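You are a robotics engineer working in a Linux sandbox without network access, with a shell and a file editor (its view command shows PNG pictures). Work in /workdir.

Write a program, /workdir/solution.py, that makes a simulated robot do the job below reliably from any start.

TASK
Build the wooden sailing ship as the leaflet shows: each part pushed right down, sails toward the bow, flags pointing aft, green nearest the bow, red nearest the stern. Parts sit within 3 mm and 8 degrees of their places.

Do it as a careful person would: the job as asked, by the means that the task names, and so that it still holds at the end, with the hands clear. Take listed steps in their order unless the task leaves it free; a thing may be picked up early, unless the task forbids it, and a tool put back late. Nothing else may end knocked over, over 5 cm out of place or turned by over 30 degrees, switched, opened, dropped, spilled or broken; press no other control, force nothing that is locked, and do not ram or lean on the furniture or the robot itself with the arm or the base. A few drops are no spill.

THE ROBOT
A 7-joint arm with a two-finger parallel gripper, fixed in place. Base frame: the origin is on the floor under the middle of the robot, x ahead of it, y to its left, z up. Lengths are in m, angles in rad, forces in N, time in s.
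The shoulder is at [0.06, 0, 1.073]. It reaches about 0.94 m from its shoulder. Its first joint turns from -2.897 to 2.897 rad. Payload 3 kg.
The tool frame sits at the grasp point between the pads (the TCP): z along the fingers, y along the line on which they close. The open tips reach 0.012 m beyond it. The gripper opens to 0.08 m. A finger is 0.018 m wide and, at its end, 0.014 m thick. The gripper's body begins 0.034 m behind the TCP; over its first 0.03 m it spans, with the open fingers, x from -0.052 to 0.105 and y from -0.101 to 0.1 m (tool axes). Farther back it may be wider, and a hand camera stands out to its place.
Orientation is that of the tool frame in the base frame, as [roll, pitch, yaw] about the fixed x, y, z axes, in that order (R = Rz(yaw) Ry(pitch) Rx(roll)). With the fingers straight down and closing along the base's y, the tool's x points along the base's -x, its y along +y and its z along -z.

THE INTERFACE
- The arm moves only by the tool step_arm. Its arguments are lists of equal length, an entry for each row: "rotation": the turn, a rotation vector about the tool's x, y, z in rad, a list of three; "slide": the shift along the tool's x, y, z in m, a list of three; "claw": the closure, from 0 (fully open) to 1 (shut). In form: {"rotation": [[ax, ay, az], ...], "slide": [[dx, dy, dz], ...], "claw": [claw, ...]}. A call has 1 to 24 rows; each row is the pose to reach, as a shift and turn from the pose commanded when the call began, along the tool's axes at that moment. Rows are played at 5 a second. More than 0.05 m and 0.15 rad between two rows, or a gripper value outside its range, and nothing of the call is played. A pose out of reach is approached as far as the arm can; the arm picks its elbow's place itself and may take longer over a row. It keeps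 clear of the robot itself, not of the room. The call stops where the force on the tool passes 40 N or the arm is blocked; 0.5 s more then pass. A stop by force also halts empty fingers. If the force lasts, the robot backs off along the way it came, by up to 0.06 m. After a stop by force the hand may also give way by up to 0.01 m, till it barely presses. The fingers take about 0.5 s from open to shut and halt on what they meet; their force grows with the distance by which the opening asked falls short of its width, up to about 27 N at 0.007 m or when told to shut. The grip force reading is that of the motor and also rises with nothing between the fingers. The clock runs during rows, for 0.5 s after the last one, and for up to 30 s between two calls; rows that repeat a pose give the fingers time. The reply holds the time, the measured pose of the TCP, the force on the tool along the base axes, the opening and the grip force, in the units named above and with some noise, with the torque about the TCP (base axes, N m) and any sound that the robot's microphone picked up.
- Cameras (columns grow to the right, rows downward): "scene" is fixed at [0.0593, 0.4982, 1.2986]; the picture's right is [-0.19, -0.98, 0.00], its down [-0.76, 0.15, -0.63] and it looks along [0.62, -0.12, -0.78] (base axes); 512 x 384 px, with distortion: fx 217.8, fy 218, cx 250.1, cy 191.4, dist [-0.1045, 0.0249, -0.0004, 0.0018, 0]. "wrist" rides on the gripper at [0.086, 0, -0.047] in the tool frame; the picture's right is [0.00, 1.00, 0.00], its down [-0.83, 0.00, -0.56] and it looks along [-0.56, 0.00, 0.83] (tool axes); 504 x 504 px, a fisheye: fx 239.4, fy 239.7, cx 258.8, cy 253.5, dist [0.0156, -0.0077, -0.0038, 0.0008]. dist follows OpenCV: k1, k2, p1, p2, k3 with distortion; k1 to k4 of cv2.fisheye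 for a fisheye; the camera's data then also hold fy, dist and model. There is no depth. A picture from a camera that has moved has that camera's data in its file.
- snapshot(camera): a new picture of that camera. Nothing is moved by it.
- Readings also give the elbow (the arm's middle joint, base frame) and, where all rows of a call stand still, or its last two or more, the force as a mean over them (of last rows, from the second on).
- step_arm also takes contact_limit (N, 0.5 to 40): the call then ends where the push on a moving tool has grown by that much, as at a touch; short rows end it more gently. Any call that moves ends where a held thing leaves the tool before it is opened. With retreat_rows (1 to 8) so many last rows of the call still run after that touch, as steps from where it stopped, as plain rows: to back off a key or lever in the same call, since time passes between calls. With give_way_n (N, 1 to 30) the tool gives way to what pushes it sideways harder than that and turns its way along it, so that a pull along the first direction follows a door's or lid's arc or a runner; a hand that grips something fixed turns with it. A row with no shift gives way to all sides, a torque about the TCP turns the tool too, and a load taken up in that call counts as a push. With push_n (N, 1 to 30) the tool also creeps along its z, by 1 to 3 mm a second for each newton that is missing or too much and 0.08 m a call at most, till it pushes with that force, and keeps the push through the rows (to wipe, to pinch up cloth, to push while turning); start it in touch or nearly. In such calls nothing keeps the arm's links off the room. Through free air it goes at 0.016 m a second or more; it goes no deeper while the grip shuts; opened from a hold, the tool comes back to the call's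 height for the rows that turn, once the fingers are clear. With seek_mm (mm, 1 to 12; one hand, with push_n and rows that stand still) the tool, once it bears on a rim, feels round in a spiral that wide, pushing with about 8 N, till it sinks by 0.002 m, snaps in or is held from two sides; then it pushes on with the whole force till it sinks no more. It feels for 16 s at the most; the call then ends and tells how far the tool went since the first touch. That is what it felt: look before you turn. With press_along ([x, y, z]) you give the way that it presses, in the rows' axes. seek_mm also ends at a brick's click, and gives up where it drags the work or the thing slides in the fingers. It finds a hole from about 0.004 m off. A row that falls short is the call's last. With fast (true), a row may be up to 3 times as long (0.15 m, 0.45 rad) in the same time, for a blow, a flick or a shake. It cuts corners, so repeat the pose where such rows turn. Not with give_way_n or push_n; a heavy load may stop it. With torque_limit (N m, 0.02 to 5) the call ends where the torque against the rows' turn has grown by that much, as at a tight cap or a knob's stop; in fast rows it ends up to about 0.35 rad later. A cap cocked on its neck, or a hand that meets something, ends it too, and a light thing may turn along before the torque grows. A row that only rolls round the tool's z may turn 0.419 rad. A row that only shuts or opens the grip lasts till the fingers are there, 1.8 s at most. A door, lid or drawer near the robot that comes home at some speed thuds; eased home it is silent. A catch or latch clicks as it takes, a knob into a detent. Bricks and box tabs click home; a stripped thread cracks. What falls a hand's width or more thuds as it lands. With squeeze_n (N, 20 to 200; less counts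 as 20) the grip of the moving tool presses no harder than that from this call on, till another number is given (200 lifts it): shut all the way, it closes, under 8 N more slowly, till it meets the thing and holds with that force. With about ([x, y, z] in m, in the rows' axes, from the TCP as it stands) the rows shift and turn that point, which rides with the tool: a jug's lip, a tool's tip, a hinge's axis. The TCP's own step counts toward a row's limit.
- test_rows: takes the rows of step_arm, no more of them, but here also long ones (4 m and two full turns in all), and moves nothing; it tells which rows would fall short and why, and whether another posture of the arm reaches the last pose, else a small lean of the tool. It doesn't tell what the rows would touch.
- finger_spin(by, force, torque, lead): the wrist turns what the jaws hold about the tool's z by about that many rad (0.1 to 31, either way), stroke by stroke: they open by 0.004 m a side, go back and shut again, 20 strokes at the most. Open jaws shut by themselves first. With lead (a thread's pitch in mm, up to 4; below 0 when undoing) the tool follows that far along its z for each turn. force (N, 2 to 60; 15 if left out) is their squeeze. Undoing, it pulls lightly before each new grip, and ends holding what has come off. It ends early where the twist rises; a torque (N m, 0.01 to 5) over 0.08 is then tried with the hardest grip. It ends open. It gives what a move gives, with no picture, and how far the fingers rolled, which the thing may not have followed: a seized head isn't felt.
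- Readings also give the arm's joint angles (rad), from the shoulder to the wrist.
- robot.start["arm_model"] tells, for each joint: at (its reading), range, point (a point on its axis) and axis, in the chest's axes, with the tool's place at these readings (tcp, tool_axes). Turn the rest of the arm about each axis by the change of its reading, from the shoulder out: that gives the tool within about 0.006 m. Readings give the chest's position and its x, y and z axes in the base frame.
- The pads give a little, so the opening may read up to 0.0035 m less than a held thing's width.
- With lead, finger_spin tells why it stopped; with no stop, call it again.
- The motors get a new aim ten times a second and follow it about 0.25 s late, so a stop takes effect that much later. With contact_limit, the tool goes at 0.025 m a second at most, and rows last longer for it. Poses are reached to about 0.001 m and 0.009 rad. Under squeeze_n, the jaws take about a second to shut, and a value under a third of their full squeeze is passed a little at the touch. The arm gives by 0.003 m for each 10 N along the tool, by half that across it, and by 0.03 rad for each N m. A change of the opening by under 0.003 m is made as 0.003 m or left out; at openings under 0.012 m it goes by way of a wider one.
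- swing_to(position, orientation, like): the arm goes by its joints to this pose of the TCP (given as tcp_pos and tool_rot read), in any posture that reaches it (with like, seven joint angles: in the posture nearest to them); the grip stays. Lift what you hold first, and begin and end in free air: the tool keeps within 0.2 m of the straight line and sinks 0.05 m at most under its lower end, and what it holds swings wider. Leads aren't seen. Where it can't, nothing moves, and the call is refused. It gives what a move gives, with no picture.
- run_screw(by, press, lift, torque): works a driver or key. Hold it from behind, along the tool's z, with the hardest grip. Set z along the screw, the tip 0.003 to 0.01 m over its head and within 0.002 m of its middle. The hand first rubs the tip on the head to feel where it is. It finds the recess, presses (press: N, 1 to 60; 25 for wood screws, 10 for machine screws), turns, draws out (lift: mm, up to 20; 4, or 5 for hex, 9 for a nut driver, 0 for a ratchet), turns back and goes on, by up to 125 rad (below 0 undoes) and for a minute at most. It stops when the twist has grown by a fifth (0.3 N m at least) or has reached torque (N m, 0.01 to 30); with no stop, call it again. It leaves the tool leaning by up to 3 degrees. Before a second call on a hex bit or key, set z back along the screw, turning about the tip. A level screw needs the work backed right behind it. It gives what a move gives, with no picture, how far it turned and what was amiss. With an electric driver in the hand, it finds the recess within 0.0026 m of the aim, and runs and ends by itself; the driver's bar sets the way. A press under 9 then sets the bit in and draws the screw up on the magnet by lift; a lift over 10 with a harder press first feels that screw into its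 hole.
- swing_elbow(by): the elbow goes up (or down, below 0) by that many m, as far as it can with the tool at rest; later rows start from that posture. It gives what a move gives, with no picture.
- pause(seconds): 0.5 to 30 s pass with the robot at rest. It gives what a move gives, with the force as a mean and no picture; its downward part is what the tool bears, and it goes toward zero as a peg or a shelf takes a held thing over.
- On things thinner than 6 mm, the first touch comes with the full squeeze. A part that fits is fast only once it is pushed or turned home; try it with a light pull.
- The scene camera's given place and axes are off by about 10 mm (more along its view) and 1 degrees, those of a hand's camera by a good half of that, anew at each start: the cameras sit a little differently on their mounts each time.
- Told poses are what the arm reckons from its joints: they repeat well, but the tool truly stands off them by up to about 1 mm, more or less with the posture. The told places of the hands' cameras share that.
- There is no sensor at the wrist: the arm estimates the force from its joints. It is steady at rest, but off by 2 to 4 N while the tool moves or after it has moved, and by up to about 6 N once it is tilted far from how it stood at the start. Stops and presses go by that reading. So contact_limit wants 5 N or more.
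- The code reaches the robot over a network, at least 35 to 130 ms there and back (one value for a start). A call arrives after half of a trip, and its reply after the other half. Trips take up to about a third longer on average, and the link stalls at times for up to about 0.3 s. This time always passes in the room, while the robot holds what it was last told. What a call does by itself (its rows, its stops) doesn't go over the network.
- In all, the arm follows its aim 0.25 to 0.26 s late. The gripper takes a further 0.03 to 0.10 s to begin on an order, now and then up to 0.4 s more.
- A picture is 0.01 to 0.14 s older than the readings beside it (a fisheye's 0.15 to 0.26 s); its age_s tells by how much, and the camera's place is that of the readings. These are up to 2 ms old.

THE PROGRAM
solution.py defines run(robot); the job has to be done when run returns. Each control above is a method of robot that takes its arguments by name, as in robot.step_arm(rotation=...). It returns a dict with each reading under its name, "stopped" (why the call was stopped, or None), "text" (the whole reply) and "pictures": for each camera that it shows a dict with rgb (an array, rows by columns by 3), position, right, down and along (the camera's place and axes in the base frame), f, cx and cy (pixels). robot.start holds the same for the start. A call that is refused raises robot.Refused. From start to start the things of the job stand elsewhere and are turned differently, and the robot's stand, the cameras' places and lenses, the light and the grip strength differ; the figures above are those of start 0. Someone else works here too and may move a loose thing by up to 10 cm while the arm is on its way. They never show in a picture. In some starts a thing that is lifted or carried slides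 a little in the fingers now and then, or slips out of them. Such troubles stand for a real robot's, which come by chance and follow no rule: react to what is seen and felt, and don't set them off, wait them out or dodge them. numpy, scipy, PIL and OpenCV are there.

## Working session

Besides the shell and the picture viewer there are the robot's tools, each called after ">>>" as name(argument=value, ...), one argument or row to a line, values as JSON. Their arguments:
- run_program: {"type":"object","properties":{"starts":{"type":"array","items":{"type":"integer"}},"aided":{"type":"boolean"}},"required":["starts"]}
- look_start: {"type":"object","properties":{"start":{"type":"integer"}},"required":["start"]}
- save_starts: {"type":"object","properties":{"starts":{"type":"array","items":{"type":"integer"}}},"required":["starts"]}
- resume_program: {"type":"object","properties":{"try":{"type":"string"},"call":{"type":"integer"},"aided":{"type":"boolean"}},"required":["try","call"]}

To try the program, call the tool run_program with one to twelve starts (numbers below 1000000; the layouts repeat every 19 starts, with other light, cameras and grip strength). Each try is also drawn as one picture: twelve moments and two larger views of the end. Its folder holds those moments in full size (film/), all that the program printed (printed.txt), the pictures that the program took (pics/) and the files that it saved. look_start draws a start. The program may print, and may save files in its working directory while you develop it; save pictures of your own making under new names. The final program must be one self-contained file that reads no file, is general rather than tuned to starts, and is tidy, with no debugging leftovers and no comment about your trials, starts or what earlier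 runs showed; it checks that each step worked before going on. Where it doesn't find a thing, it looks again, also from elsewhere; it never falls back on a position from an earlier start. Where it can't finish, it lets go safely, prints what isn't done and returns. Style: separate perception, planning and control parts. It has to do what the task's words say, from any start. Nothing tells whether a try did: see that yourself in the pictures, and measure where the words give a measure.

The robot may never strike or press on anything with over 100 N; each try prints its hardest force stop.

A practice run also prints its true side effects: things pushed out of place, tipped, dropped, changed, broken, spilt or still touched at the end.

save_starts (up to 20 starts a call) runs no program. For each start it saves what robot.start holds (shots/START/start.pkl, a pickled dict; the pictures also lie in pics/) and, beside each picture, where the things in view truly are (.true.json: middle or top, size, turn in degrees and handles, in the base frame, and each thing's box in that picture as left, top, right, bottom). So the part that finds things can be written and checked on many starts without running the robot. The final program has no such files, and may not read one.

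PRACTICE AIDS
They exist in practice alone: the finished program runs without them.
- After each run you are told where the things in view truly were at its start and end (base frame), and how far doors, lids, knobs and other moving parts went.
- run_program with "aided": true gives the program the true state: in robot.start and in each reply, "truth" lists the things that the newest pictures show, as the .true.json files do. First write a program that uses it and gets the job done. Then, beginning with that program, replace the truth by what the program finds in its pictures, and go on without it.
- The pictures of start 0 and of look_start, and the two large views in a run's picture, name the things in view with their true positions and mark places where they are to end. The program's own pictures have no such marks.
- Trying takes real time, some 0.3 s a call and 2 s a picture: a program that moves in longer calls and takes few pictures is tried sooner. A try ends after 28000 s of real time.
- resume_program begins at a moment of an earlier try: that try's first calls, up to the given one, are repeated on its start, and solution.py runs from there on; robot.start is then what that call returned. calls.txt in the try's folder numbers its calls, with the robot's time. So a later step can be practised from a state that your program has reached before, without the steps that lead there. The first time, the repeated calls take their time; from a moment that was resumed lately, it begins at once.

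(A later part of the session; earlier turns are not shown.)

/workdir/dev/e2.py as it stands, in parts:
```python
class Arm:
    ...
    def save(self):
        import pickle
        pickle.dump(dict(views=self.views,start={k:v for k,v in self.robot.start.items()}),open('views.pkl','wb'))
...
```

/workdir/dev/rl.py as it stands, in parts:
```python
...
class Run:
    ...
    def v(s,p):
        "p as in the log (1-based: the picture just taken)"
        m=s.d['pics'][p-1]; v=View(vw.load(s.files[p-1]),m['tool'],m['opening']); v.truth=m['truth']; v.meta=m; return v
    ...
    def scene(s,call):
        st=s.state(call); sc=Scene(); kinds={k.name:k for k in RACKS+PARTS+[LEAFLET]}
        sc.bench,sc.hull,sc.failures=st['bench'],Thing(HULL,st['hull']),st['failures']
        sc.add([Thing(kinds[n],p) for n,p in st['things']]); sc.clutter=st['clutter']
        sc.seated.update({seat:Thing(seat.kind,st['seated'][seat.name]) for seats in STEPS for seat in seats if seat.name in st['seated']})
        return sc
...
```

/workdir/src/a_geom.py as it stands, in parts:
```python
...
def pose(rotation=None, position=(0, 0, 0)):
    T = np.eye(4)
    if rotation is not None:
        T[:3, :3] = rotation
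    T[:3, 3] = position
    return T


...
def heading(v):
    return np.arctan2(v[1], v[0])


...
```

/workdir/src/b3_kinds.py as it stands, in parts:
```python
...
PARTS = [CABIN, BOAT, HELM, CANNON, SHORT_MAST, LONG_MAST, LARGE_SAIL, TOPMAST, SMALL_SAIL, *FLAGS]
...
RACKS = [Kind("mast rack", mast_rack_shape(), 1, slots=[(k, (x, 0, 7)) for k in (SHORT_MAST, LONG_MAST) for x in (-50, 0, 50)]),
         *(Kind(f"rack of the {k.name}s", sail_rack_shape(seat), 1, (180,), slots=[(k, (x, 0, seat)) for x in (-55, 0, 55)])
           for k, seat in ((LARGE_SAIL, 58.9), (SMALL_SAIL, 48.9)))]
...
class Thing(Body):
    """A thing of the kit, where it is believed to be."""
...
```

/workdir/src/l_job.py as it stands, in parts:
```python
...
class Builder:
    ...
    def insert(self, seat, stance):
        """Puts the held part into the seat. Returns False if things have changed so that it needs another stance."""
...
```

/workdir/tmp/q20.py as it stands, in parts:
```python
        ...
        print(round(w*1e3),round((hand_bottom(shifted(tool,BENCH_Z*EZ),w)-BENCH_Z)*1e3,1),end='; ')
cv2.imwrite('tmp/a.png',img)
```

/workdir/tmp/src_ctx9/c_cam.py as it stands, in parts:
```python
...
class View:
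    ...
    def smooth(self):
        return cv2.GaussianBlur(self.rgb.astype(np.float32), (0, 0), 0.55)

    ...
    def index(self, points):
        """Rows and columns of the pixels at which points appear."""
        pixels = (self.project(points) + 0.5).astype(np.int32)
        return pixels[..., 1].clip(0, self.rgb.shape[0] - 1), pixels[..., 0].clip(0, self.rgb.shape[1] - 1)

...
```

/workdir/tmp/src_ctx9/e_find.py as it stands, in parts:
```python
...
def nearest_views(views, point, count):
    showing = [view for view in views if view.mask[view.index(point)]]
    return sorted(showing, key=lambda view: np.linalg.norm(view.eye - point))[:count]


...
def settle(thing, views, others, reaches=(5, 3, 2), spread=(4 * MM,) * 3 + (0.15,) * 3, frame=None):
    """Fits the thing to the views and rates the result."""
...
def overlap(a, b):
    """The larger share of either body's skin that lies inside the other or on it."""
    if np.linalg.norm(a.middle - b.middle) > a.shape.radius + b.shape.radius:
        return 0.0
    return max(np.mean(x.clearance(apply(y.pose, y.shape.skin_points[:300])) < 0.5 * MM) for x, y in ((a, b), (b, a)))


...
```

```bash
cd /workdir && cat > tmp/r1.py <<'E'
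import sys; sys.path.insert(0,'/workdir/dev')
from rl import *
r=Run(26,152)
for c in (64,223):
    sc=r.scene(c)
    print(c)
    for t in sc.things: print('  ',t.kind.name,(t.middle*1000).round(), 'zz %.2f'%t.pose[2,2], 'yaw %.0f'%np.degrees(heading(t.pose[:3,0])))
seen={}
for p in range(10,32):
    for t in r.v(p).truth: seen[t['name']]=t
for n,t in seen.items(): print(n,np.round(np.array(t['centre'])*1000),t.get('tilt'),t.get('turn'))
E
OMP_NUM_THREADS=1 python tmp/r1.py
```

```text
64
   hull [644. 425. 790.] zz 1.00 yaw -41
   leaflet [856. 494. 889.] zz 1.00 yaw -54
   mast rack [446. 719. 751.] zz 1.00 yaw -64
   rack of the large sails [282. 608. 774.] zz 1.00 yaw -35
   rack of the small sails [717.  59. 769.] zz 1.00 yaw -45
   cabin [364. 339. 759.] zz 1.00 yaw 2
   long mast [423. 763. 813.] zz 1.00 yaw -66
   short mast [468. 674. 803.] zz 1.00 yaw -63
   short mast [446. 718. 803.] zz 1.00 yaw -62
   large sail [234. 641. 786.] zz 1.00 yaw -35
   small sail [587. 167. 756.] zz 0.94 yaw 80
   large sail [325. 578. 786.] zz 1.00 yaw -35
   large sail [279. 609. 786.] zz 1.00 yaw -35
   small sail [754.  22. 780.] zz 1.00 yaw -45
   red flag [614. 307. 758.] zz 1.00 yaw -151
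   green flag [524. 270. 758.] zz 1.00 yaw -45
   topmast [797. 196. 783.] zz 1.00 yaw 114
   topmast [710. 178. 783.] zz 1.00 yaw -161
   topmast [475. 234. 783.] zz 1.00 yaw 161
   cannon [269. 393. 751.] zz 1.00 yaw 77
   helm [426. 280. 759.] zz 1.00 yaw -9
   yellow flag [429. 417. 757.] zz 1.00 yaw 174
   small sail [715.  60. 780.] zz 1.00 yaw -45
   cannon [716. -64. 750.] zz 1.00 yaw 4
   lifeboat [773.   7. 743.] zz -0.13 yaw -134
223
   hull [644. 426. 790.] zz 1.00 yaw -41
   cabin [506. 544. 829.] zz 1.00 yaw -41
   helm [515. 536. 859.] zz 1.00 yaw -41
   leaflet [856. 494. 889.] zz 1.00 yaw -54
   mast rack [446. 719. 751.] zz 1.00 yaw -64
   rack of the large sails [282. 608. 774.] zz 1.00 yaw -35
   rack of the small sails [717.  59. 769.] zz 1.00 yaw -45
   long mast [423. 763. 813.] zz 1.00 yaw -66
   short mast [468. 674. 803.] zz 1.00 yaw -63
   short mast [446. 718. 803.] zz 1.00 yaw -62
   large sail [234. 641. 786.] zz 1.00 yaw -35
   large sail [325. 578. 786.] zz 1.00 yaw -35
   large sail [279. 609. 786.] zz 1.00 yaw -35
   small sail [754.  22. 780.] zz 1.00 yaw -45
   red flag [614. 307. 758.] zz 1.00 yaw -151
   green flag [524. 270. 758.] zz 1.00 yaw -45
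   topmast [797. 196. 783.] zz 1.00 yaw 114
   topmast [710. 178. 783.] zz 1.00 yaw -161
   topmast [475. 234. 783.] zz 1.00 yaw 161
   cannon [269. 393. 751.] zz 1.00 yaw 77
   yellow flag [429. 417. 757.] zz 1.00 yaw 174
   small sail [715.  60. 780.] zz 1.00 yaw -45
   cannon [716. -64. 750.] zz 1.00 yaw 4
   lifeboat [773.   7. 743.] zz -0.13 yaw -134
   small sail [582. 202. 747.] zz 0.73 yaw 90
ship hull [642. 427. 791.] 0 None
ship cabin [364. 340. 759.] 0 None
ship helm [425. 280. 759.] 0 None
lifeboat [599. 156. 748.] 0 None
model cannon [716. -63. 751.] 0 None
short mast [446. 719. 803.] 0 None
large sail [280. 609. 784.] 0 None
topmast [796. 197. 783.] 0 None
small sail [716.  60. 779.] 0 None
red flag [614. 308. 758.] 0 None
long mast [424. 764. 813.] 0 None
yellow flag [428. 418. 758.] 0 None
```

```bash
cd /workdir && cat src/h_plan.py src/e2_room.py
```

```text
# =============================================================================
# Planning: keeping clear of things
# =============================================================================

class Scene:
    """What is known of the things on the bench."""

    def __init__(self):
        self.bench = self.hull = None
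        self.fixtures, self.loose, self.seated = [], [], {}
        self.ever_filled = set()  # seats
        self.clutter = np.zeros((0, 3))
        self.failures = []  # poses of the tool in which something went wrong
        self.detours = collections.Counter()  # how often a part of each kind was put down since one was seated
        self.caution = 1.0  # the share of the usual least room that the hand has to keep

    @property
    def ship(self):
        return [self.hull, *self.seated.values()] if self.hull else []

    @property
    def things(self):
        return self.ship + self.fixtures + self.loose

    def add(self, things):
        for thing in things:
            (self.loose if thing.kind in PARTS else self.fixtures).append(thing)
            self.clutter = self.clutter[thing.clearance(self.clutter) > 12 * MM]

    def remove(self, thing):
        (self.loose if thing.kind in PARTS else self.fixtures).remove(thing)

    def fill(self, seat, part):
        self.seated[seat] = part
        self.ever_filled.add(seat)
        self.detours[part.kind] = 0

    def as_seated(self, seats):
        """The parts as they would sit in those of the seats that are empty."""
        return [Thing(seat.kind, self.hull.pose @ seat.poses[0]) for seat in seats if seat not in self.seated]

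    def unseat(self, seat):
        """Takes back the part in the seat and those on top of it."""
        self.seated.pop(seat, None)
        for other in [other for other in self.seated if other.base is seat]:
            self.unseat(other)

    def lacking(self):
        return collections.Counter({kind: kind.count for kind in RACKS + PARTS}) - collections.Counter(t.kind for t in self.things)

    def move_ship(self, hull_pose):
        change = hull_pose @ inverse(self.hull.pose)
        for thing in self.ship:
            thing.pose = change @ thing.pose

    def obstacles(self, without=(), more=()):
        return Obstacles([thing for thing in self.things + list(more) if thing not in without], self)


class Obstacles:
    """Points on everything that the robot has to keep clear of."""

    CELL, CORNER = 5 * MM, np.array([-1.0, -1.0])

    def __init__(self, bodies, scene):
        self.failures, self.caution = scene.failures, scene.caution
        self.points = np.concatenate([apply(body.pose, body.shape.rough) for body in bodies] + [scene.clutter]).astype(np.float32)

    def near(self, point, radius):
        return self.points[np.sum(np.square(self.points[:, :2] - point[:2]), 1) < radius ** 2]

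    def mistrust(self, tool):
        """A cost for poses like those in which something went wrong."""
        return sum(2.0 for other in self.failures for apart, angle in [gap(tool, other)] if apart < 15 * MM and angle < 20 * DEG)

    def cells(self, points):
        return tuple(np.moveaxis(((points[..., :2] - self.CORNER) / self.CELL).astype(int).clip(0, 499), -1, 0))

    def tree(self):
        return cKDTree(self.points)

    def link_room(self, links):
        """The share of room that the arm keeps, for each row of balls on its links."""
        return (self.tree.query(links, distance_upper_bound=0.12)[0].min(1) - LINK_RADIUS - 0.008 * self.caution) / 0.035

    def heights(self):
        heights = np.full((500, 500), BENCH_Z, np.float32)
        np.maximum.at(heights, self.cells(self.points), self.points[:, 2])
        return heights

    def floor_plan(self, height):
        """For each cell, how far it is to anything that stands higher than this."""
        return ndimage.distance_transform_edt(self.heights < BENCH_Z + height) * self.CELL

    def skyline(self):
        """The height above which it is safe to travel."""
        return cv2.dilate(self.heights, cv2.getStructuringElement(cv2.MORPH_ELLIPSE, (11, 11))) + 0.022

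    def needed_lift(self, tools, links, load=None):
        """How far each of the tool's poses has to be raised to be above the skyline; load is given in the tool's frame."""
        points = HAND_OUTLINE if load is None else np.r_[HAND_OUTLINE, apply(load.pose, load.shape.rough[::5])]
        ring = np.array([LINK_RADIUS * share * level(angle) - LINK_RADIUS * np.sqrt(1 - share ** 2) * EZ
                         for share in (0.45, 0.95) for angle in np.arange(0, 360, 30) * DEG])
        points = np.concatenate([spread_over(tools, points), (links[:, :, None] + ring).reshape(len(links), -1, 3)], 1)
        return np.maximum((self.skyline[self.cells(points)] - points[..., 2]).max(1), 0)


LINK_RADIUS = 0.065
HAND_OUTLINE = np.concatenate([PALM.rough[PALM.rough[:, 2] > -0.11][::2], PALM.corners,
                               np.mgrid[-10:11:20, -54:55:18, 10:11].reshape(3, -1).T * MM])
RISE = np.array([0, 8, 18, 30, 48, 72, 100, 135, 175, 220]) * MM
BACK_OFF = 30 * MM


def room_share(shape, points, least, plenty):
    """1 where the points stay plenty away from the shape, falling to 0 where they come as near as least."""
    for axis in (2, 0, 1):
        points = points[np.abs(points[:, axis] - shape.middle[axis]) < shape.size[axis] / 2 + plenty]
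    return min(1, (shape.clearance(points).min() - least) / (plenty - least)) if len(points) else 1


def hand_room(points, width, shifts, caution=1.0, own=False):
    """The share of room that the hand keeps from points in the tool's frame, when it is shifted in these ways."""
    least = 1
    for shift in shifts:
        moved = points - shift.astype(np.float32)
        jaws = moved[np.abs(moved[:, 0]) < 17 * MM]
        outside = np.abs(jaws[:, 1]) - width / 2
        jaws[:, 1] = outside - (PAD_GAP if own else outside.clip(0, PAD_GAP))
        least = min(least, room_share(FINGER, jaws, *((1.4 * MM, 3 * MM) if own else (1.8 * MM * caution, 4.5 * MM))),
                    room_share(PALM, moved, *((3 * MM, 6 * MM) if own else (4 * MM * caution, 14 * MM))))
        if least <= 0:
            break
    return least


class Stance:
    """How the hand stands at a part. It comes and goes along way, and straight up from there."""

    def __init__(self, grasp, tool, joints, way, cost):
        self.grasp, self.tool, self.joints, self.way, self.cost = grasp, tool, joints, way, cost
        self.width, self.part = grasp.widths[0], tool @ inverse(grasp.poses[0])


class Site:
    """The stances at a part, for each of the grasps with the part at each of the poses; they are worked out on demand."""

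    def __init__(self, kin, kind, poses, grasps, obstacles):
        self.kin, self.kind, self.grasps, self.obstacles = kin, kind, grasps, obstacles
        self.tools = np.array(poses)[:, None] @ grasps.poses
        self.bounds = posture_cost(self.tools, grasps.widths)
        self.points = [obstacles.near(apply(at, kind.shape.middle), 0.24 + kind.shape.radius) for at in poses]
        self.stances = {}

    def costs(self, picks):
        """The costs of the stances for these grasps, a row for each of the part's poses."""
        keys = list(itertools.product(range(len(self.tools)), picks))
        self.work_out([key for key in keys if key not in self.stances and np.isfinite(self.bounds[key])])
        return np.reshape([self.stances[key].cost if self.stances.get(key) else np.inf for key in keys], (len(self.tools), -1))

    def stance(self, k):
        """The best stance for a grasp, or None."""
        return self.stances.get((self.costs([k]).argmin(), k))

    def work_out(self, keys):
        self.stances.update(dict.fromkeys(keys))
        free = [(key, room, way) for key in keys for room, way in [self.hand_way(*key)] if room > 0]
        if not free:
            return
        tools = np.array([self.tools[key] for key, _, _ in free])
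        joints, reached = self.kin.solve(tools)
        raised, reached_too = self.kin.solve(tools + 0.06 * np.outer((0, 0, 1, 0), (0, 0, 0, 1)), joints, steps=8)
        strains = np.maximum(self.kin.strain(joints), self.kin.strain(raised))
        link_rooms = self.obstacles.link_room(self.kin.links(joints))
        for n, (key, room, way) in enumerate(free):
            if reached[n] and reached_too[n] and link_rooms[n] > 0:
                cost = self.bounds[key] + strains[n] + 2.5 * (1 - min(room, link_rooms[n])) ** 2 + self.obstacles.mistrust(tools[n])
                self.stances[key] = Stance(self.grasps.only([key[1]]), tools[n], joints[n], way, cost)

    def hand_way(self, place, k):
        """The share of room that the hand has as it comes and goes, and the way that it takes."""
        tool, width, points = self.tools[place, k], self.grasps.widths[k], self.points[place]
        up = tool[2, :3]
        points = apply(inverse(tool).astype(np.float32), points[points[:, 2] > hand_bottom(tool, width) - 0.02])
        room = hand_room(points, width, np.outer(RISE, up), self.obstacles.caution)
        if room > 0 and width > 0 and up[2] > -0.999:
            own = apply(inverse(self.grasps.poses[k]), self.kind.shape.rough)
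            if hand_room(own, width, np.outer(RISE[1:6], up), own=True) < 0.3:
                shifts = np.r_[np.outer((0.3, 0.65), -BACK_OFF * EZ), np.outer(RISE, up) - BACK_OFF * EZ]
                room = min(room, hand_room(points, width, shifts, self.obstacles.caution), hand_room(own, width, shifts[2:8], own=True))
                return room, -BACK_OFF * tool[:3, 2]
        return room, np.zeros(3)


def cheapest(bounds, costs, limit=np.inf):
    """The index with the least cost, and that cost. bounds are lower bounds, by which most costs need not be worked out."""
    best, order, size = None, np.argsort(bounds), 12
    while len(order := order[bounds[order] < limit - 0.05]):
        values = costs(order[:size], limit)
        if values.min() < limit:
            best, limit = order[values.argmin()], values.min()
        order, size = order[size:], min(2 * size, 300)
    return best, limit


def best_pick(site, onward=0.0, then=None, limit=np.inf):
    """The best stance to take a part in, and the whole cost with what follows: a cost for each grasp, or a site."""
    def costs(picks, limit):
        values = given[picks] + site.costs(picks).min(0)
        if then is not None:
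            hopeful = values + following[picks] < limit
            values[hopeful] += then.costs(picks[hopeful]).min(0)
            values[~hopeful] = np.inf
        return values

    given, following = site.grasps.costs + onward, 0 if then is None else then.bounds.min(0)
    k, cost = cheapest(given + site.bounds.min(0) + following, costs, limit)
    return (None, np.inf) if k is None else (site.stance(k), cost)


def route(kin, obstacles, start, posture, goal, load=None):
    """Poses that lead over everything, from straight above start to goal, itself raised over the skyline; or None."""
    ends, joints = np.array([start, goal]), np.array([posture, kin.solve([goal])[0][0]])
    ends[:, 2, 3] += obstacles.needed_lift(ends, kin.links(joints), load)
    joints, reached = kin.solve(ends, joints, margin=0.05, steps=10)
    if not reached[1]:
        return None
    joints = np.linspace(*joints, 50)
    tools = kin.forward(joints)[0]
    tools[[0, -1]] = ends
    for _ in range(2):
        heights = tools[:, 2, 3] + obstacles.needed_lift(tools, kin.links(joints), load)
        for _ in range(1500):
            heights[1:-1] = np.maximum(heights[1:-1], (heights[:-2] + heights[2:]) / 2)
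        tools[:, 2, 3] = heights
        joints, reached = kin.solve(tools, joints, margin=0.05, steps=6)
        reached[[0, -1]] = True
        tools[~reached] = kin.forward(joints)[0][~reached]
    return tools


# =============================================================================
# Perception: the bench, the hull, the leaflet and the clutter
# =============================================================================

def climb(score, starts, spread, rng, rounds=10):
    """The best row of parameters that a random search finds near the best of the starts, and its score."""
    def scores(rows):
        return np.concatenate([score(rows[k:k + 200]) for k in range(0, len(rows), 200)])

    rows = np.array(starts, float)
    for shrink in np.geomspace(1, 0.1, rounds):
        best = rows[np.argsort(-scores(rows))[:8]]
        rows = np.r_[best, np.repeat(best, 24, 0) + rng.normal(size=(24 * len(best), len(spread))) * spread * shrink]
    values = scores(rows)
    return rows[values.argmax()], values.max()


def standing_poses(rows):
    """Poses on the bench, from rows of x, y and heading."""
    poses = np.tile(np.eye(4), (len(rows), 1, 1))
    poses[:, :3, :3] = turn(np.outer(rows[:, 2], EZ))
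    poses[:, :2, 3], poses[:, 2, 3] = rows[:, :2], BENCH_Z
    return poses


def spread_over(poses, points):
    """The points at each of the poses."""
    return (points @ poses[:, :3, :3].transpose(0, 2, 1) + poses[:, None, :3, 3]).astype(np.float32)


def find_bench(views, rng):
    """A frame on the bench's front edge, with x along the edge and y across the bench."""
    strip = np.array([(x, y, 0) for y in (-0.016, -0.004, 0.004, 0.016) for x in np.linspace(-0.45, 0.45, 30)])

    def frames(rows):
        return standing_poses(np.c_[rows[:, 1] * np.cos(rows[:, 0]), rows[:, 1] * np.sin(rows[:, 0]), rows[:, 0] - np.pi / 2])

    def score(rows):
        points = spread_over(frames(rows), strip)
        paleness = sum(view.materials[..., BENCH][view.index(points)] * view.mask[view.index(points)] / 255 for view in views)
        return paleness[:, 60:].mean(1) - paleness[:, :60].mean(1)

    starts = itertools.product(np.arange(-90, 135, 2) * DEG, np.arange(0.2, 0.7, 0.015))
    return frames(climb(score, list(starts), (DEG, 0.005), rng)[0][None])[0]


def deck_score(views, rows):
    """How plainly the views show the deck, for rows of the hull's x, y and heading and of a shift of the camera."""
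    rail = np.array(mirrored(RAIL, DECK)) * MM
    rail = np.linspace(rail, np.roll(rail, -1, 0), 2, endpoint=False).reshape(-1, 3)
    outward = unit(rail * (0.1, 1, 0))
    inside = np.r_[rail - 0.006 * outward, rail - 0.02 * outward]
    points = spread_over(standing_poses(rows), np.r_[inside, rail + 0.006 * outward, rail + 0.02 * outward])
    total = seen = 0
    for view in views:
        at = view.index(points - (rows[:, None, 3:] @ view.camera[:3, :3].T).astype(np.float32))
        total = total + view.materials[..., PINE][at] * view.mask[at] / 255
        seen = seen + view.mask[at]
    pine = total / (seen + 0.3)
    return pine[:, :len(inside)].mean(1) - pine[:, len(inside):].mean(1)


def find_hull(views, bench, rng, near=None):
    """The hull's rough pose, anywhere on the bench or near an earlier pose; or None."""
    if near is None:
        places, angles = apply(bench, np.mgrid[-0.45:0.45:0.03, 0.08:0.55:0.02, 0:1].reshape(3, -1).T), np.arange(0, 360, 15) * DEG
    else:
        places, angles = apply(near, np.mgrid[-0.13:0.14:0.02, -0.13:0.14:0.01, 0:1].reshape(3, -1).T), np.arange(-48, 49, 6) * DEG + heading(near[:3, 0])
    starts = [(x, y, angle, 0, 0, 0) for x, y, _ in places for angle in angles]
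    row, score = climb(lambda rows: deck_score(views, rows), starts, (0.02, 0.02, 0.1, 0, 0, 0), rng)
    return Thing(HULL, standing_poses(row[None])[0]) if score > (0.3 if near is None else 0.1) else None


def calibrate_on(hull, views, rng):
    """Brings hull and camera roughly into agreement by the deck's colour, then finely by the edges."""
    x, y, angle = *hull.pose[:2, 3], heading(hull.pose[:3, 0])
    row, _ = max((climb(lambda rows: deck_score(views, rows), [(x, y, angle + flip, 0, 0, 0)],
                        (0.012, 0.012, 0.04, 0.005, 0.005, 0.008), rng, 14) for flip in (0, np.pi)), key=lambda r: r[1])
    hull.pose, View.mount_error = standing_poses(row[None])[0], View.mount_error @ pose(None, row[3:])
    return calibrate(hull, views)


def find_leaflet(views, bench, hull, rng):
    """The leaflet, as the leaning plane behind the hull on which the views agree about the print; or None."""
    along, across, _ = apply(inverse(bench), hull.pose[:3, 3])
    views = sorted(views, key=lambda view: np.linalg.norm(view.eye - apply(bench, (along, across + 0.2, 0.08))))[:12]
    clear = [view.mask & ~view.covered_by([hull]) for view in views]
    prints = [cv2.GaussianBlur(np.log(v.smooth[..., 2] + 6), (0, 0), 1.5) for v in views]
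    prints = [np.clip(image - cv2.blur(image, (21, 21)), -0.15, 0.15) * seen for image, seen in zip(prints, clear)]
    slope = np.array([0, np.cos(61.5 * DEG), np.sin(61.5 * DEG)])

    def frames(rows):
        return standing_poses(np.c_[apply(bench, np.c_[np.full(len(rows), along), rows])[:, :2], rows[:, 1] + heading(bench[:3, 0])])

    def agreement(rows, columns, heights):
        points = spread_over(frames(rows), (columns[:, None, None] * EX + heights[:, None] * slope).reshape(-1, 3))
        places = [view.index(points) for view in views]
        ink = np.array([image[at] for image, at in zip(prints, places)])
        count = sum(seen[at].astype(np.float32) for seen, at in zip(clear, places))
        shared = (ink.sum(0) ** 2 - np.sum(ink ** 2, 0)) / (count * (count - 1) + 2)
        return shared.reshape(len(rows), len(columns), -1).mean(2) / 0.15 ** 2

    starts = itertools.product(across + np.arange(0.06, 0.35, 0.006), np.arange(-15, 16, 3) * DEG)
    columns, heights = np.linspace(-0.15, 0.15, 36), np.linspace(0.02, 0.17, 16)
    row, score = climb(lambda rows: agreement(rows, columns, heights).mean(1), list(starts), (0.003, DEG), rng, 4)
    if score < 0.05:
        return None
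    columns = np.arange(-0.45, 0.45, 0.003)
    printed = ndimage.uniform_filter1d(agreement(row[None], columns, np.linspace(0.01, 0.19, 60))[0], 5)
    printed = np.clip(printed / score - 0.3, -0.1, 0.3)
    middle = columns[np.convolve(printed, np.sqrt(np.hanning(142)).clip(0, 0.5), "same").argmax()]
    return Thing(LEAFLET, frames(row[None])[0] @ pose(None, middle * EX))


def find_clutter(volume, things):
    """Points on whatever else stands on the bench. Gaps in it count as filled, as pale things hardly show."""
    accounted = np.zeros(volume.counts[:2], np.uint8)
    for thing in things:
        cv2.fillConvexPoly(accounted, cv2.convexHull(apply(volume.unframe @ thing.pose, thing.shape.outmost)[:, 1::-1].astype(np.int32)), 1)
    filled = ndimage.binary_dilation(volume.evidence[BENCH] > 100, np.ones((1, 1, 3), bool))
    heights = np.logical_and.accumulate(filled[..., 1:], 2).sum(2) * ~ndimage.binary_dilation(accounted, iterations=5)
    heights = ndimage.grey_opening(heights * (heights > 4), (3, 3))
    heights = np.maximum(heights, ndimage.grey_closing(heights, (31, 31)) * (accounted == 0))
    heights = ndimage.maximum_filter(heights + 2 * (heights > 0), 2)[::2, ::2, None] // 2
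    layers = np.arange(1, heights.max() + 1)
    return apply(volume.frame, 2 * (np.argwhere((layers <= heights) & (layers >= ndimage.minimum_filter(heights, 3))) + EZ))
```

```bash
cd /workdir && cat > tmp/r2.py <<'E'
import sys; sys.path.insert(0,'/workdir/dev')
from rl import *
r=Run(26,152)
sc=r.scene(64)
views=[r.v(p) for p in range(11,32)]
boat=[t for t in sc.loose if t.kind.name=='lifeboat'][0]
tiles=[]
for P in (boat.middle,np.array([.599,.156,.748])):
    row=[]
    for v in nearest_views(views,P,5):
        y,x=v.index(P); im=cv2.copyMakeBorder(np.ascontiguousarray(v.rgb) if hasattr(v,'rgb') else v.smooth.astype(np.uint8),60,60,60,60,0)
        row.append(cv2.resize(im[y:y+120,x:x+120],None,fx=2.5,fy=2.5,interpolation=cv2.INTER_CUBIC))
    tiles.append(np.hstack(row))
from PIL import Image
Image.fromarray(np.vstack(tiles).clip(0,255).astype(np.uint8)).save('tmp/a.png')
close=nearest_views(views,boat.middle,6)
print(settle(Thing(boat.kind,boat.pose),close,[t for t in sc.things if t is not boat]).merit)
for t in sc.things:
    if t.kind in PARTS+RACKS: print(t.kind.name,'%.2f'%settle(Thing(t.kind,t.pose),nearest_views(views,t.middle,6),[o for o in sc.things if o is not t]).merit,end='; ')
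E
OMP_NUM_THREADS=1 python tmp/r2.py; sed -n 1,134p src/c_cam.py | head -140
```

```text
0.6342554125408453
mast rack 0.79; rack of the large sails 0.56; rack of the small sails 0.53; cabin 0.71; long mast 0.70; short mast 0.65; short mast 0.64; large sail 0.68; small sail 0.66; large sail 0.64; large sail 0.61; small sail 0.62; red flag 0.73; green flag 0.72; topmast 0.67; topmast 0.63; topmast 0.63; cannon 0.61; helm 0.60; yellow flag 0.59; small sail 0.60; cannon 0.58; lifeboat 0.63; # =============================================================================
# Perception: pictures
# =============================================================================

# Per material: ranges of log brightness against the bench, of hue in degrees and of saturation.
TONES = {BENCH: ((-0.5, 9), (-999, 999), (-9, 0.085)), PINE: ((-1.5, 9), (45, 69), (0.22, 0.9)),
         TEAK: ((-9, 9), (28, 60), (0.17, 9)), CLOTH: ((-1.3, 9), (57, 85), (0.09, 0.32)),
         DARK: ((-9, -0.7), (-999, 999), (-9, 0.35)), YELLOW: ((-9, 9), (64, 88), (0.3, 9)),
         RED: ((-9, 9), (-12, 16), (0.17, 9)), GREEN: ((-9, 9), (125, 215), (0.12, 9))}
TONE_BLUR = (0.35, 8, 0.06)


def material_map(rgb):
    """For each pixel, how well it fits each material (0 to 255), whatever the light and the colour cast."""
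    logs = np.log(rgb + 6)
    glaring = (rgb > 245).any(2) & (rgb > 215).all(2)
    pale = ~glaring & (logs[..., 2] > np.percentile(logs[::4, ::4, 2], 93) - 0.45)
    tone = cv2.transform(logs, np.array([[1 / 3, 1 / 3, 1 / 3], [1, -1, 0], [0, 1, -1]]))
    light, warm, green = cv2.split(tone - np.median(tone[pale][::7], 0))
    saturation = np.hypot(warm, green) * ~glaring
    plain = ((saturation < 0.05) & (light > -0.8)).astype(np.float32)
    light -= cv2.blur(plain * light, (41, 41)) / (cv2.blur(plain, (41, 41)) + 0.03)
    measures = light, (np.degrees(np.arctan2(green, warm)) + 90) % 360 - 90, saturation
    fits = np.empty(light.shape + (len(TONES),), np.uint8)
    for material, ranges in TONES.items():
        margins = [np.minimum(m - low, high - m) / blur for m, (low, high), blur in zip(measures, ranges, TONE_BLUR)]
        fits[..., material] = 255 * np.clip(np.minimum.reduce(margins) + 0.5, 0, 1)
    return fits


def camera_pose(picture):
    axes = np.array([picture["right"], picture["down"], picture["along"]], float).T
    return pose(Rotation.from_matrix(axes).as_matrix(), picture["position"])


class View:
    """A picture of the hand's fisheye camera, with the tool's pose and opening at that moment."""

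    mount_error = np.eye(4)

    def __init__(self, picture, tool, opening):
        self.told, self.tool, self.opening = camera_pose(picture), tool, opening
        self.focal = np.array([picture["f"], picture["fy"]], np.float32)
        self.centre = np.array([picture["cx"], picture["cy"]], np.float32)
        self.dist = np.array(picture["dist"], np.float32)
        self.rgb = np.asarray(picture["rgb"])
        self.hand = fingers_at(tool, opening) + [Body(PALM_FRONT, tool)]
        self._mask_made_for = None

    @property
    def camera(self):
        return self.told @ View.mount_error

    @property
    def eye(self):
        return self.camera[:3, 3]

    @property
    @functools.lru_cache(8)
    def smooth(self):
        return cv2.GaussianBlur(self.rgb.astype(np.float32), (0, 0), 0.55)

    def materials(self):
        return material_map(self.smooth)

    def lens(self):
        """The pixels inside the lens's circle."""
        inside = np.zeros(self.rgb.shape[:2], np.uint8)
        cv2.circle(inside, np.round(self.centre).astype(int), int(1.05 * self.focal[0]), 1, -1)
        return np.pad(inside[4:-4, 4:-4], 4) > 0

    @property
    def mask(self):
        """The pixels that show the room rather than the hand."""
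        if self._mask_made_for is not View.mount_error:
            hand = cv2.dilate(self.covered_by(self.hand).astype(np.uint8), np.ones((5, 5)))
            self._mask, self._mask_made_for = self.lens & (hand == 0), View.mount_error
        return self._mask

    @property
    def bare(self):
        """The pixels that surely show the bare bench."""
        return self.mask & (cv2.erode(np.ascontiguousarray(self.materials[..., BENCH]), np.ones((3, 3))) > 150)

    def covered_by(self, bodies):
        """The pixels in which the bodies appear."""
        covered = np.zeros(self.rgb.shape[:2], np.uint8)
        for body in bodies:
            for solid in body.shape.solids:
                local = apply(inverse(self.camera) @ body.pose, solid.wire)
                local = local[local[:, 2] > 0.1 * np.linalg.norm(local, axis=1)]
                if len(local) > 2:
                    ring = local[cv2.convexHull((local[:, :2] / local[:, 2:]).astype(np.float32), returnPoints=False)[:, 0]]
                    fine = np.linspace(ring, np.roll(ring, -1, 0), 8, endpoint=False, axis=1).reshape(-1, 3)
                    cv2.fillPoly(covered, [np.round(self.pixels(fine) * 8).astype(np.int32)], 1, shift=3)
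        return covered > 0

    def pixels(self, local):
        """Pixel of points that are given in the camera's own frame."""
        radius = np.sqrt(local[..., 0] ** 2 + local[..., 1] ** 2) + 1e-9
        angle = np.arctan2(radius, local[..., 2])
        square, k = angle * angle, self.dist
        scale = angle * (1 + square * (k[0] + square * (k[1] + square * (k[2] + square * k[3])))) / radius
        return local[..., :2] * scale[..., None] * self.focal + self.centre

    def project(self, points):
        return self.pixels(apply(inverse(self.camera).astype(points.dtype), points))

    def index(self, points):
        """Rows and columns of the pixels at which points appear."""
        pixels = (self.project(points) + 0.5).astype(np.int32)
        return pixels[..., 1].clip(0, self.rgb.shape[0] - 1), pixels[..., 0].clip(0, self.rgb.shape[1] - 1)

    def shows(self, points):
        """Whether points are inside the picture and not behind the hand."""
        at = self.index(points)
        shown = self.mask[at]
        close = np.flatnonzero(~shown & self.lens[at] & (np.linalg.norm(points - self.eye, axis=1) < 0.16))
        for body in self.hand if len(close) else ():
            close = close[~body.hides(self.eye, points[close], 0.8 * MM)]
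        shown[close] = True
        return shown


def sample(image, pixels):
    """Values of an image between its pixels; zero outside of it."""
    flat = pixels.reshape(-1, 2).astype(np.float32)
    padded = np.resize(flat, (len(flat) // 1024 + 1, 1024, 2))
    values = cv2.remap(image, padded, None, cv2.INTER_LINEAR)
    return values.reshape((-1,) + image.shape[2:])[:len(flat)].reshape(pixels.shape[:-1] + image.shape[2:])
```

View /workdir/tmp/a.png

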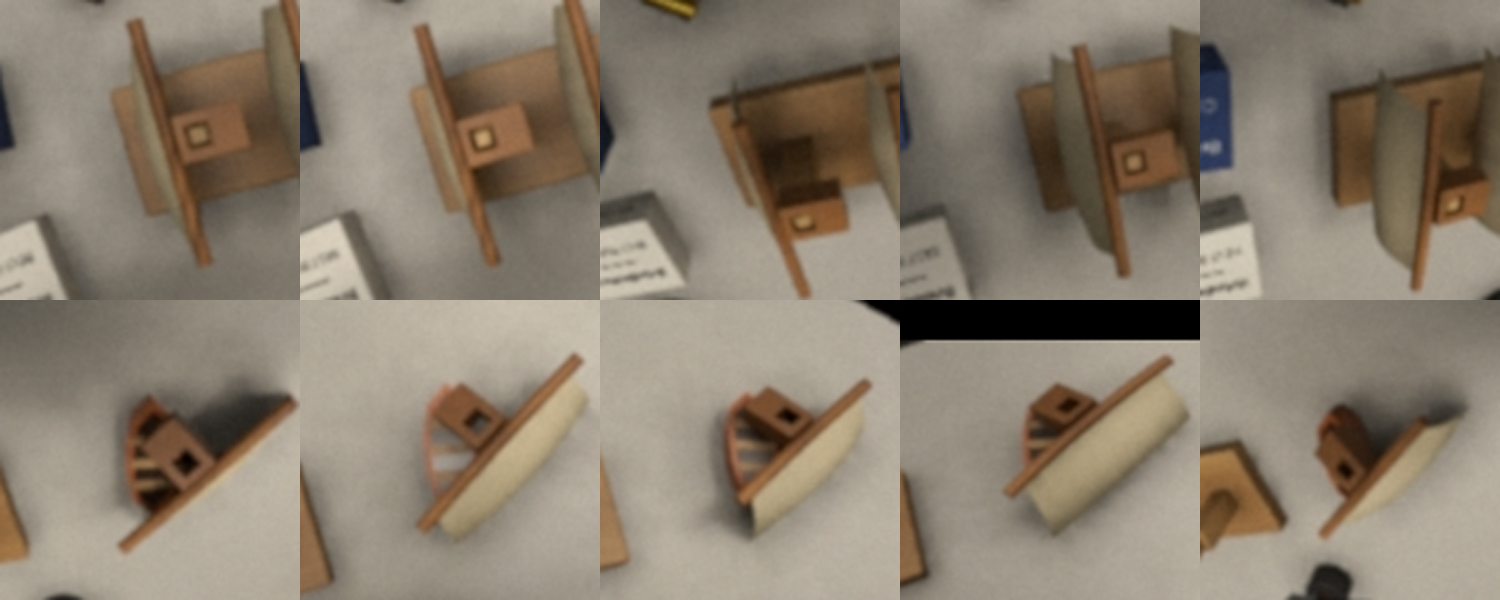

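```bash
cd /workdir && cat > tmp/r3.py <<'E'
import sys; sys.path.insert(0,'/workdir/dev')
from rl import *
for d in sorted(glob.glob('/workdir/runs/02[146]_start*')):
    run,start=int(d.split('/')[-1][:3]),int(d.split('start')[1])
    try: r=Run(run,start)
    except Exception as e: continue
    sc=r.scene(r.states[0]['call'])
    out=[]
    for t in sc.loose:
        for o in sc.fixtures:
            if o.kind in RACKS and (v:=overlap(t,o))>0.03: out.append('%s %.2f'%(t.kind.name[:7],v))
    print(run,start,out)
E
OMP_NUM_THREADS=1 python tmp/r3.py; cat src/b3_kinds.py
```

```text
21 100 ['long ma 0.11', 'short m 0.14', 'short m 0.14', 'small s 0.04']
21 107 ['short m 0.14', 'long ma 0.11', 'short m 0.14', 'small s 0.04']
21 110 ['long ma 0.11', 'short m 0.14', 'short m 0.14', 'small s 0.04']
21 85 ['long ma 0.11', 'short m 0.14', 'short m 0.14']
21 92 ['long ma 0.11', 'short m 0.14', 'short m 0.14', 'small s 0.03', 'small s 0.03']
21 93 ['small s 0.04', 'long ma 0.11', 'short m 0.14', 'short m 0.14']
21 96 ['long ma 0.11', 'short m 0.14', 'short m 0.14', 'small s 0.03']
21 97 ['long ma 0.11', 'short m 0.14', 'short m 0.14', 'small s 0.04']
24 115 ['long ma 0.11', 'small s 0.03', 'short m 0.14', 'short m 0.14']
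24 116 ['long ma 0.11', 'short m 0.14', 'small s 0.04', 'short m 0.14']
24 121 ['long ma 0.11', 'short m 0.14', 'short m 0.14', 'small s 0.04']
24 123 ['long ma 0.11', 'short m 0.14', 'short m 0.14']
24 126 ['long ma 0.11', 'short m 0.14', 'short m 0.14', 'small s 0.04']
24 129 ['long ma 0.11', 'short m 0.14', 'short m 0.14', 'small s 0.04']
24 130 ['long ma 0.11', 'short m 0.14', 'short m 0.14', 'small s 0.04', 'small s 0.04']
24 131 ['long ma 0.11', 'short m 0.14', 'short m 0.14', 'small s 0.04']
26 152 ['long ma 0.11', 'short m 0.14', 'short m 0.14', 'small s 0.04', 'small s 0.04', 'lifeboa 0.32']
26 153 ['long ma 0.11', 'short m 0.14', 'short m 0.14', 'small s 0.03', 'small s 0.03']
26 154 ['long ma 0.11', 'small s 0.04', 'short m 0.14', 'short m 0.14']
26 155 ['long ma 0.11', 'short m 0.14', 'small s 0.04', 'short m 0.14']
26 156 ['long ma 0.11', 'short m 0.14', 'short m 0.14', 'small s 0.04', 'small s 0.04']
26 164 ['small s 0.03', 'long ma 0.11', 'short m 0.14', 'short m 0.14']
26 167 ['long ma 0.11', 'short m 0.14', 'short m 0.14', 'small s 0.04']
26 169 ['long ma 0.11', 'small s 0.04', 'short m 0.14', 'short m 0.14']


class Kind:
    """A kind of thing, of which the kit has count.

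    alike: turns about its z, in degrees, after which it looks much the same.
    pinches: boxes whose faces the pads can hold, each with the axes along which they may close.
    ends: further such boxes, which do only to shift the part.
    flaps: such boxes at its foot, by which it can be rolled over when it lies upside down.
    centre: its centre of mass in mm, where that is not the middle of its surface.
    slots: for what stays on the bench, the kinds that it holds and their places in mm.
    """

    def __init__(self, name, shape, count, alike=(), pinches=(), ends=(), flaps=(), centre=None, slots=None):
        self.name, self.shape, self.count, self.alike = name, shape, count, alike
        self.pinches, self.ends, self.flaps, self.slots = pinches, ends, flaps, slots
        self.centre = shape.skin_points.mean(0) if centre is None else np.multiply(centre, MM)
        self.rests = self.resting_poses() if slots is None else [(np.eye(4), 1.0)]

    def resting_poses(self):
        """The poses in which it stays on a level top at z = 0, each with the tilt that would topple it."""
        rests = []
        for *outward, offset in ConvexHull(self.shape.outmost).equations:
            if all(T[2, :3] @ outward > -0.998 for T, _ in rests):
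                T = pose(aligning(outward, -EZ), -offset * EZ)
                corners, (x, y, height) = apply(T, self.shape.outmost), apply(T, self.centre)
                support = ConvexHull(corners[corners[:, 2] < 0.7 * MM, :2], qhull_options="QJ")
                margin = -(support.equations @ (x, y, 1)).max()
                if margin > 0:
                    rests.append((shifted(T, (-x, -y, 0)), np.arctan2(margin, height)))
        return rests


def sail_kind(name, yard, head, foot, drop, centre):
    """It is held by its hub, or at need by the ends of its yard or by its cloth."""
    ends = [((8, 14), sorted((side * head, side * yard)), (4, 10), "xz") for side in (-1, 1)]
    return Kind(name, sail_shape(yard, head, foot, drop), 3, (), [((-16.9, 7.9), 17.8, (0, 12), "y")], ends,
                [((18.5, 24.5), 24, (-0.53 * drop - 8, -0.53 * drop + 8), "x")], centre)


QUARTERS, ROUND = (90, 180, 270), (-30, 30)
CABIN = Kind("cabin", cabin_shape(), 1, QUARTERS, [(59.6, 57.5, (19, 30), "xy"), (56, 53.6, (0, 30), "z")])
BOAT = Kind("lifeboat", boat_shape(), 1, (), [(18, 22.6, (8, 17), "y")], [(58.6, 9, (8, 17), "x")])
HELM = Kind("helm", helm_shape(), 1, (90,), [(15.7, 15.7, (0, 13.9), "xy")], [(7, 24, (19, 31), "y"), (3, 18, (20, 35), "x")])
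CANNON = Kind("cannon", cannon_shape(), 2, (180,), [(16.2, 21.5, (0, 11.6), "xy")], [(8, (-20, 10.7), (11, 21), "y"), (8, (-12, 10), (12, 19), "x")])
SHORT_MAST = Kind("short mast", mast_shape(112), 2, ROUND, [(8, 8, (86, 110), "xy")])
LONG_MAST = Kind("long mast", mast_shape(132), 1, ROUND, [(8, 8, (106, 130), "xy")])
LARGE_SAIL = sail_kind("large sail", 63.8, 55, 61.8, 38.2, (4.8, 0, 2.5))
TOPMAST = Kind("topmast", topmast_shape(), 3, ROUND, [(8, 8, (62, 85), "xy")])
SMALL_SAIL = sail_kind("small sail", 47.8, 40.3, 45.4, 29.3, (2.9, 0, 4.2))
FLAGS = [Kind(f"{name} flag", flag_shape(colour), 1, QUARTERS, [(14.7, 14.7, (0, 15.7), "xy")], [((-9, 2), 3.4, (21, 35), "y")])
         for name, colour in (("green", GREEN), ("yellow", YELLOW), ("red", RED))]
PARTS = [CABIN, BOAT, HELM, CANNON, SHORT_MAST, LONG_MAST, LARGE_SAIL, TOPMAST, SMALL_SAIL, *FLAGS]
SAILS = [LARGE_SAIL, SMALL_SAIL]
HULL = Kind("hull", hull_shape(), 1, slots=[])
LEAFLET = Kind("leaflet", leaflet_shape(), 1, slots=[])
RACKS = [Kind("mast rack", mast_rack_shape(), 1, slots=[(k, (x, 0, 7)) for k in (SHORT_MAST, LONG_MAST) for x in (-50, 0, 50)]),
         *(Kind(f"rack of the {k.name}s", sail_rack_shape(seat), 1, (180,), slots=[(k, (x, 0, seat)) for x in (-55, 0, 55)])
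           for k, seat in ((LARGE_SAIL, 58.9), (SMALL_SAIL, 48.9)))]
SIBLINGS = {a: b for pair in ((SHORT_MAST, LONG_MAST), SAILS, RACKS[1:]) for a, b in itertools.permutations(pair)}


class Thing(Body):
    """A thing of the kit, where it is believed to be."""

    def __init__(self, kind, at):
        super().__init__(kind.shape, at)
        self.kind, self.merit = kind, 0.0


class Seat:
    """A part's place on the hull or on the part in another seat (mm), and the turns (degrees) in which it may sit there.

    depth is the way that it slides from the first touch until it is right down.
    """

    def __init__(self, kind, where, place, turns, depth, base=None):
        self.kind, self.name, self.depth, self.base = kind, f"{kind.name} {where}".strip(), depth * MM, base
        self.place = np.multiply(place, MM) + (base.place if base else 0)
        self.poses = [pose(turn(EZ * angle * DEG), self.place) for angle in turns]


def leaflet_steps():
    """The seats in the order of the leaflet's steps; within a step the order is free."""
    any_turn, stations = (0, *QUARTERS), ("at the bow", "in the middle", "at the stern")
    cabin = Seat(CABIN, "", (-154, 0, DECK), (0,), 8)
    masts = [Seat(kind, where, (x, 0, DECK - 15), any_turn, 15)
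             for kind, where, x in zip((SHORT_MAST, LONG_MAST, SHORT_MAST), stations, MAST_X)]
    collars = [mast.kind.shape.size[2] / MM - 26 for mast in masts]
    topmasts = [Seat(TOPMAST, where, (0, 0, z + 12), any_turn, 14, mast) for where, z, mast in zip(stations, collars, masts)]
    return [[cabin],
            [Seat(BOAT, "", (-48, 0, DECK), (0, 180), 8), Seat(HELM, "", (12, 0, 30), (0, 180), 8, cabin)],
            [Seat(CANNON, "to starboard", (52, -24, DECK), (0,), 8), Seat(CANNON, "to port", (52, 24, DECK), (180,), 8)],
            masts,
            [Seat(LARGE_SAIL, where, (0, 0, z), (0,), 26, mast) for where, z, mast in zip(stations, collars, masts)],
            topmasts,
            [Seat(SMALL_SAIL, where, (0, 0, 62), (0,), 25, topmast) for where, topmast in zip(stations, topmasts)],
            [Seat(flag, "", (0, 0, 74), (0,), 13, topmast) for flag, topmast in zip(FLAGS, topmasts)]]


STEPS = leaflet_steps()
```

```bash
cd /workdir && grep -E "MOVE|laid|found|TROUBLE|tipped|miss|TOUCH|rolling|STOP|BLOCKED|UNSEAT" runs/026_start169/log.txt | cut -c1-150
```

```text
  82 c65 p32 found 23 lacking []
  82 c65 p32 MOVE cabin@232,437 -> cabin direct 0.1 w60 tilt 0
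 150 c100 p43 MOVE helm@485,295 -> helm direct 0.6 w16 tilt 0
 192 c136 p54 MOVE large sail@187,608 -> None  6.3 w18 tilt 9
 235 c164 p63   laid large sail a-44 r13@456,329 0.45 [-8.1 6.7 -14.3|9.0 6.1 -9.8] T(-0 -9 17) y12 t51/46
 250 c176 p69 found ['large sail a-50 r0@455,321'] lacking []
 250 c176 p69 MOVE lifeboat@148,534 -> lifeboat direct 0.8 w23 tilt 18
 294 c211 p80 MOVE cannon@426,388 -> cannon to starboard  4.8 w35 tilt 0
 332 c239 p89   laid cannon@376,364 0.73 [0.7 2.2 0.3|0.0 -0.0 1.0] T(-0 1 0) y-0 t0/0
 332 c239 p89 MOVE cannon@376,364 -> cannon to starboard direct 0.7 w16 tilt 0
 370 c274 p100 MOVE cannon@763,378 -> cannon to port  5.6 w19 tilt 0
 414 c310 p111 MOVE short mast@322,746 -> short mast at the bow direct 0.3 w8 tilt 0
 476 c366 p125 MOVE long mast@260,824 -> long mast in the middle direct 0.9 w8 tilt 18
 518 c401 p136 MOVE short mast@291,785 -> short mast at the stern direct 0.3 w8 tilt 9
 562 c436 p147 MOVE topmast@649,525 -> None  4.1 w8 tilt 0
 635 c466 p157   laid topmast@388,379 0.73 [-0.9 -0.8 0.2|-0.2 0.1 0.0] T?
 635 c466 p157 MOVE large sail@235,581 -> large sail at the bow direct 1.3 w18 tilt 0
 707 c521 p172 MOVE topmast@388,379 -> None  6.8 w8 tilt 0
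 750 c548 p181   laid topmast@398,370 0.75 [0.1 0.3 0.3|0.2 -0.0 -0.2] T?
 750 c548 p181 MOVE topmast@398,370 -> None  7.8 w8 tilt 0
 789 c575 p190   laid topmast@397,369 0.77 [-1.0 0.1 -0.1|-0.1 -0.1 -0.2] T?
 789 c575 p190 MOVE topmast@397,369 -> None  8.8 w8 tilt 0
 831 c602 p199   laid topmast@397,370 0.74 [0.1 -0.7 0.1|0.1 -0.1 0.4] T?
 831 c602 p199 MOVE large sail a-50 r0@455,321 -> large sail in the middle  9.8 w29 tilt 20
 884 c631 p208   laid large sail a-50 r0@272,489 0.69 [8.7 -2.9 -10.1|-1.5 -0.0 -1.3] T(-2 1 0) y0 t51/51
 884 c631 p208 MOVE large sail a-50 r0@272,489 -> large sail in the middle direct 3.1 w18 tilt 24
 932 c668 p219 MOVE large sail a-50 r0@166,708 -> large sail at the stern  15.1 w18 tilt 21
 992 c697 p228   laid large sail a-50 r0@280,482 0.66 [1.6 0.1 -0.4|-0.0 0.0 -0.0] T(-1 2 -0) y0 t51/51
 992 c697 p228 MOVE large sail a-50 r0@280,482 -> large sail at the stern direct 4.2 w18 tilt 24
1040 c725 p237   laid large sail a-50 r0@254,483 0.75 [3.2 0.7 -1.9|0.0 0.1 0.0] T(-0 3 -1) y-0 t51/50
1040 c725 p237 MOVE large sail a-50 r0@254,483 -> large sail at the stern direct 3.6 w18 tilt 23
1086 c761 p248 MOVE topmast@671,247 -> topmast at the bow direct 0.2 w8 tilt 0
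1134 c797 p259 MOVE topmast@397,370 -> topmast in the middle direct 0.2 w8 tilt 0
1174 c832 p270 MOVE topmast@854,367 -> topmast at the stern direct 1.4 w8 tilt 27
1217 c867 p281 MOVE small sail@605,140 -> small sail at the bow direct 1.2 w18 tilt 0
1263 c903 p292 MOVE small sail a-43 r0@544,310 -> small sail in the middle direct 3.2 w18 tilt 7
1314 c943 p305 MOVE small sail a-179 r0@515,158 -> small sail at the stern  8.2 w6 tilt 0
1353 c965 p312   rolling [-0.7 -1.0 -0.6|-0.0 0.3 -0.0] [-0.6, -1.2, 5.3] tilt 41 T?
1376 c989 p320   laid small sail a-46 r-9@399,382 0.37 [-2.9 -6.4 -5.1|-4.9 -3.9 7.8] T(-4 4 6) y-17 t43/47
1390 c1001 p326 found ['small sail a-43 r0@395,384'] lacking []
1390 c1001 p326 MOVE small sail a-43 r0@395,384 -> small sail at the stern direct 2.3 w18 tilt 25
1448 c1038 p337 MOVE yellow flag@325,411 -> yellow flag direct 1.1 w15 tilt 0
1471 c1055 p343 STOP stopped in row 8: the held thing left the tool; the commanded pose is now the measured one [379.3 457.9 970.1|-45.8 173.4 -1.0]
1471 c1055 p343 TROUBLE the part slipped out of the fingers
1480 c1063 p347 found ['yellow flag@377,452'] lacking []
1480 c1063 p347 MOVE red flag@389,276 -> red flag direct 1.5 w15 tilt 0
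1532 c1099 p358 MOVE green flag@348,501 -> green flag direct 2.5 w15 tilt 18
1576 c1135 p369 MOVE yellow flag@377,452 -> yellow flag direct 2.5 w15 tilt 18
```

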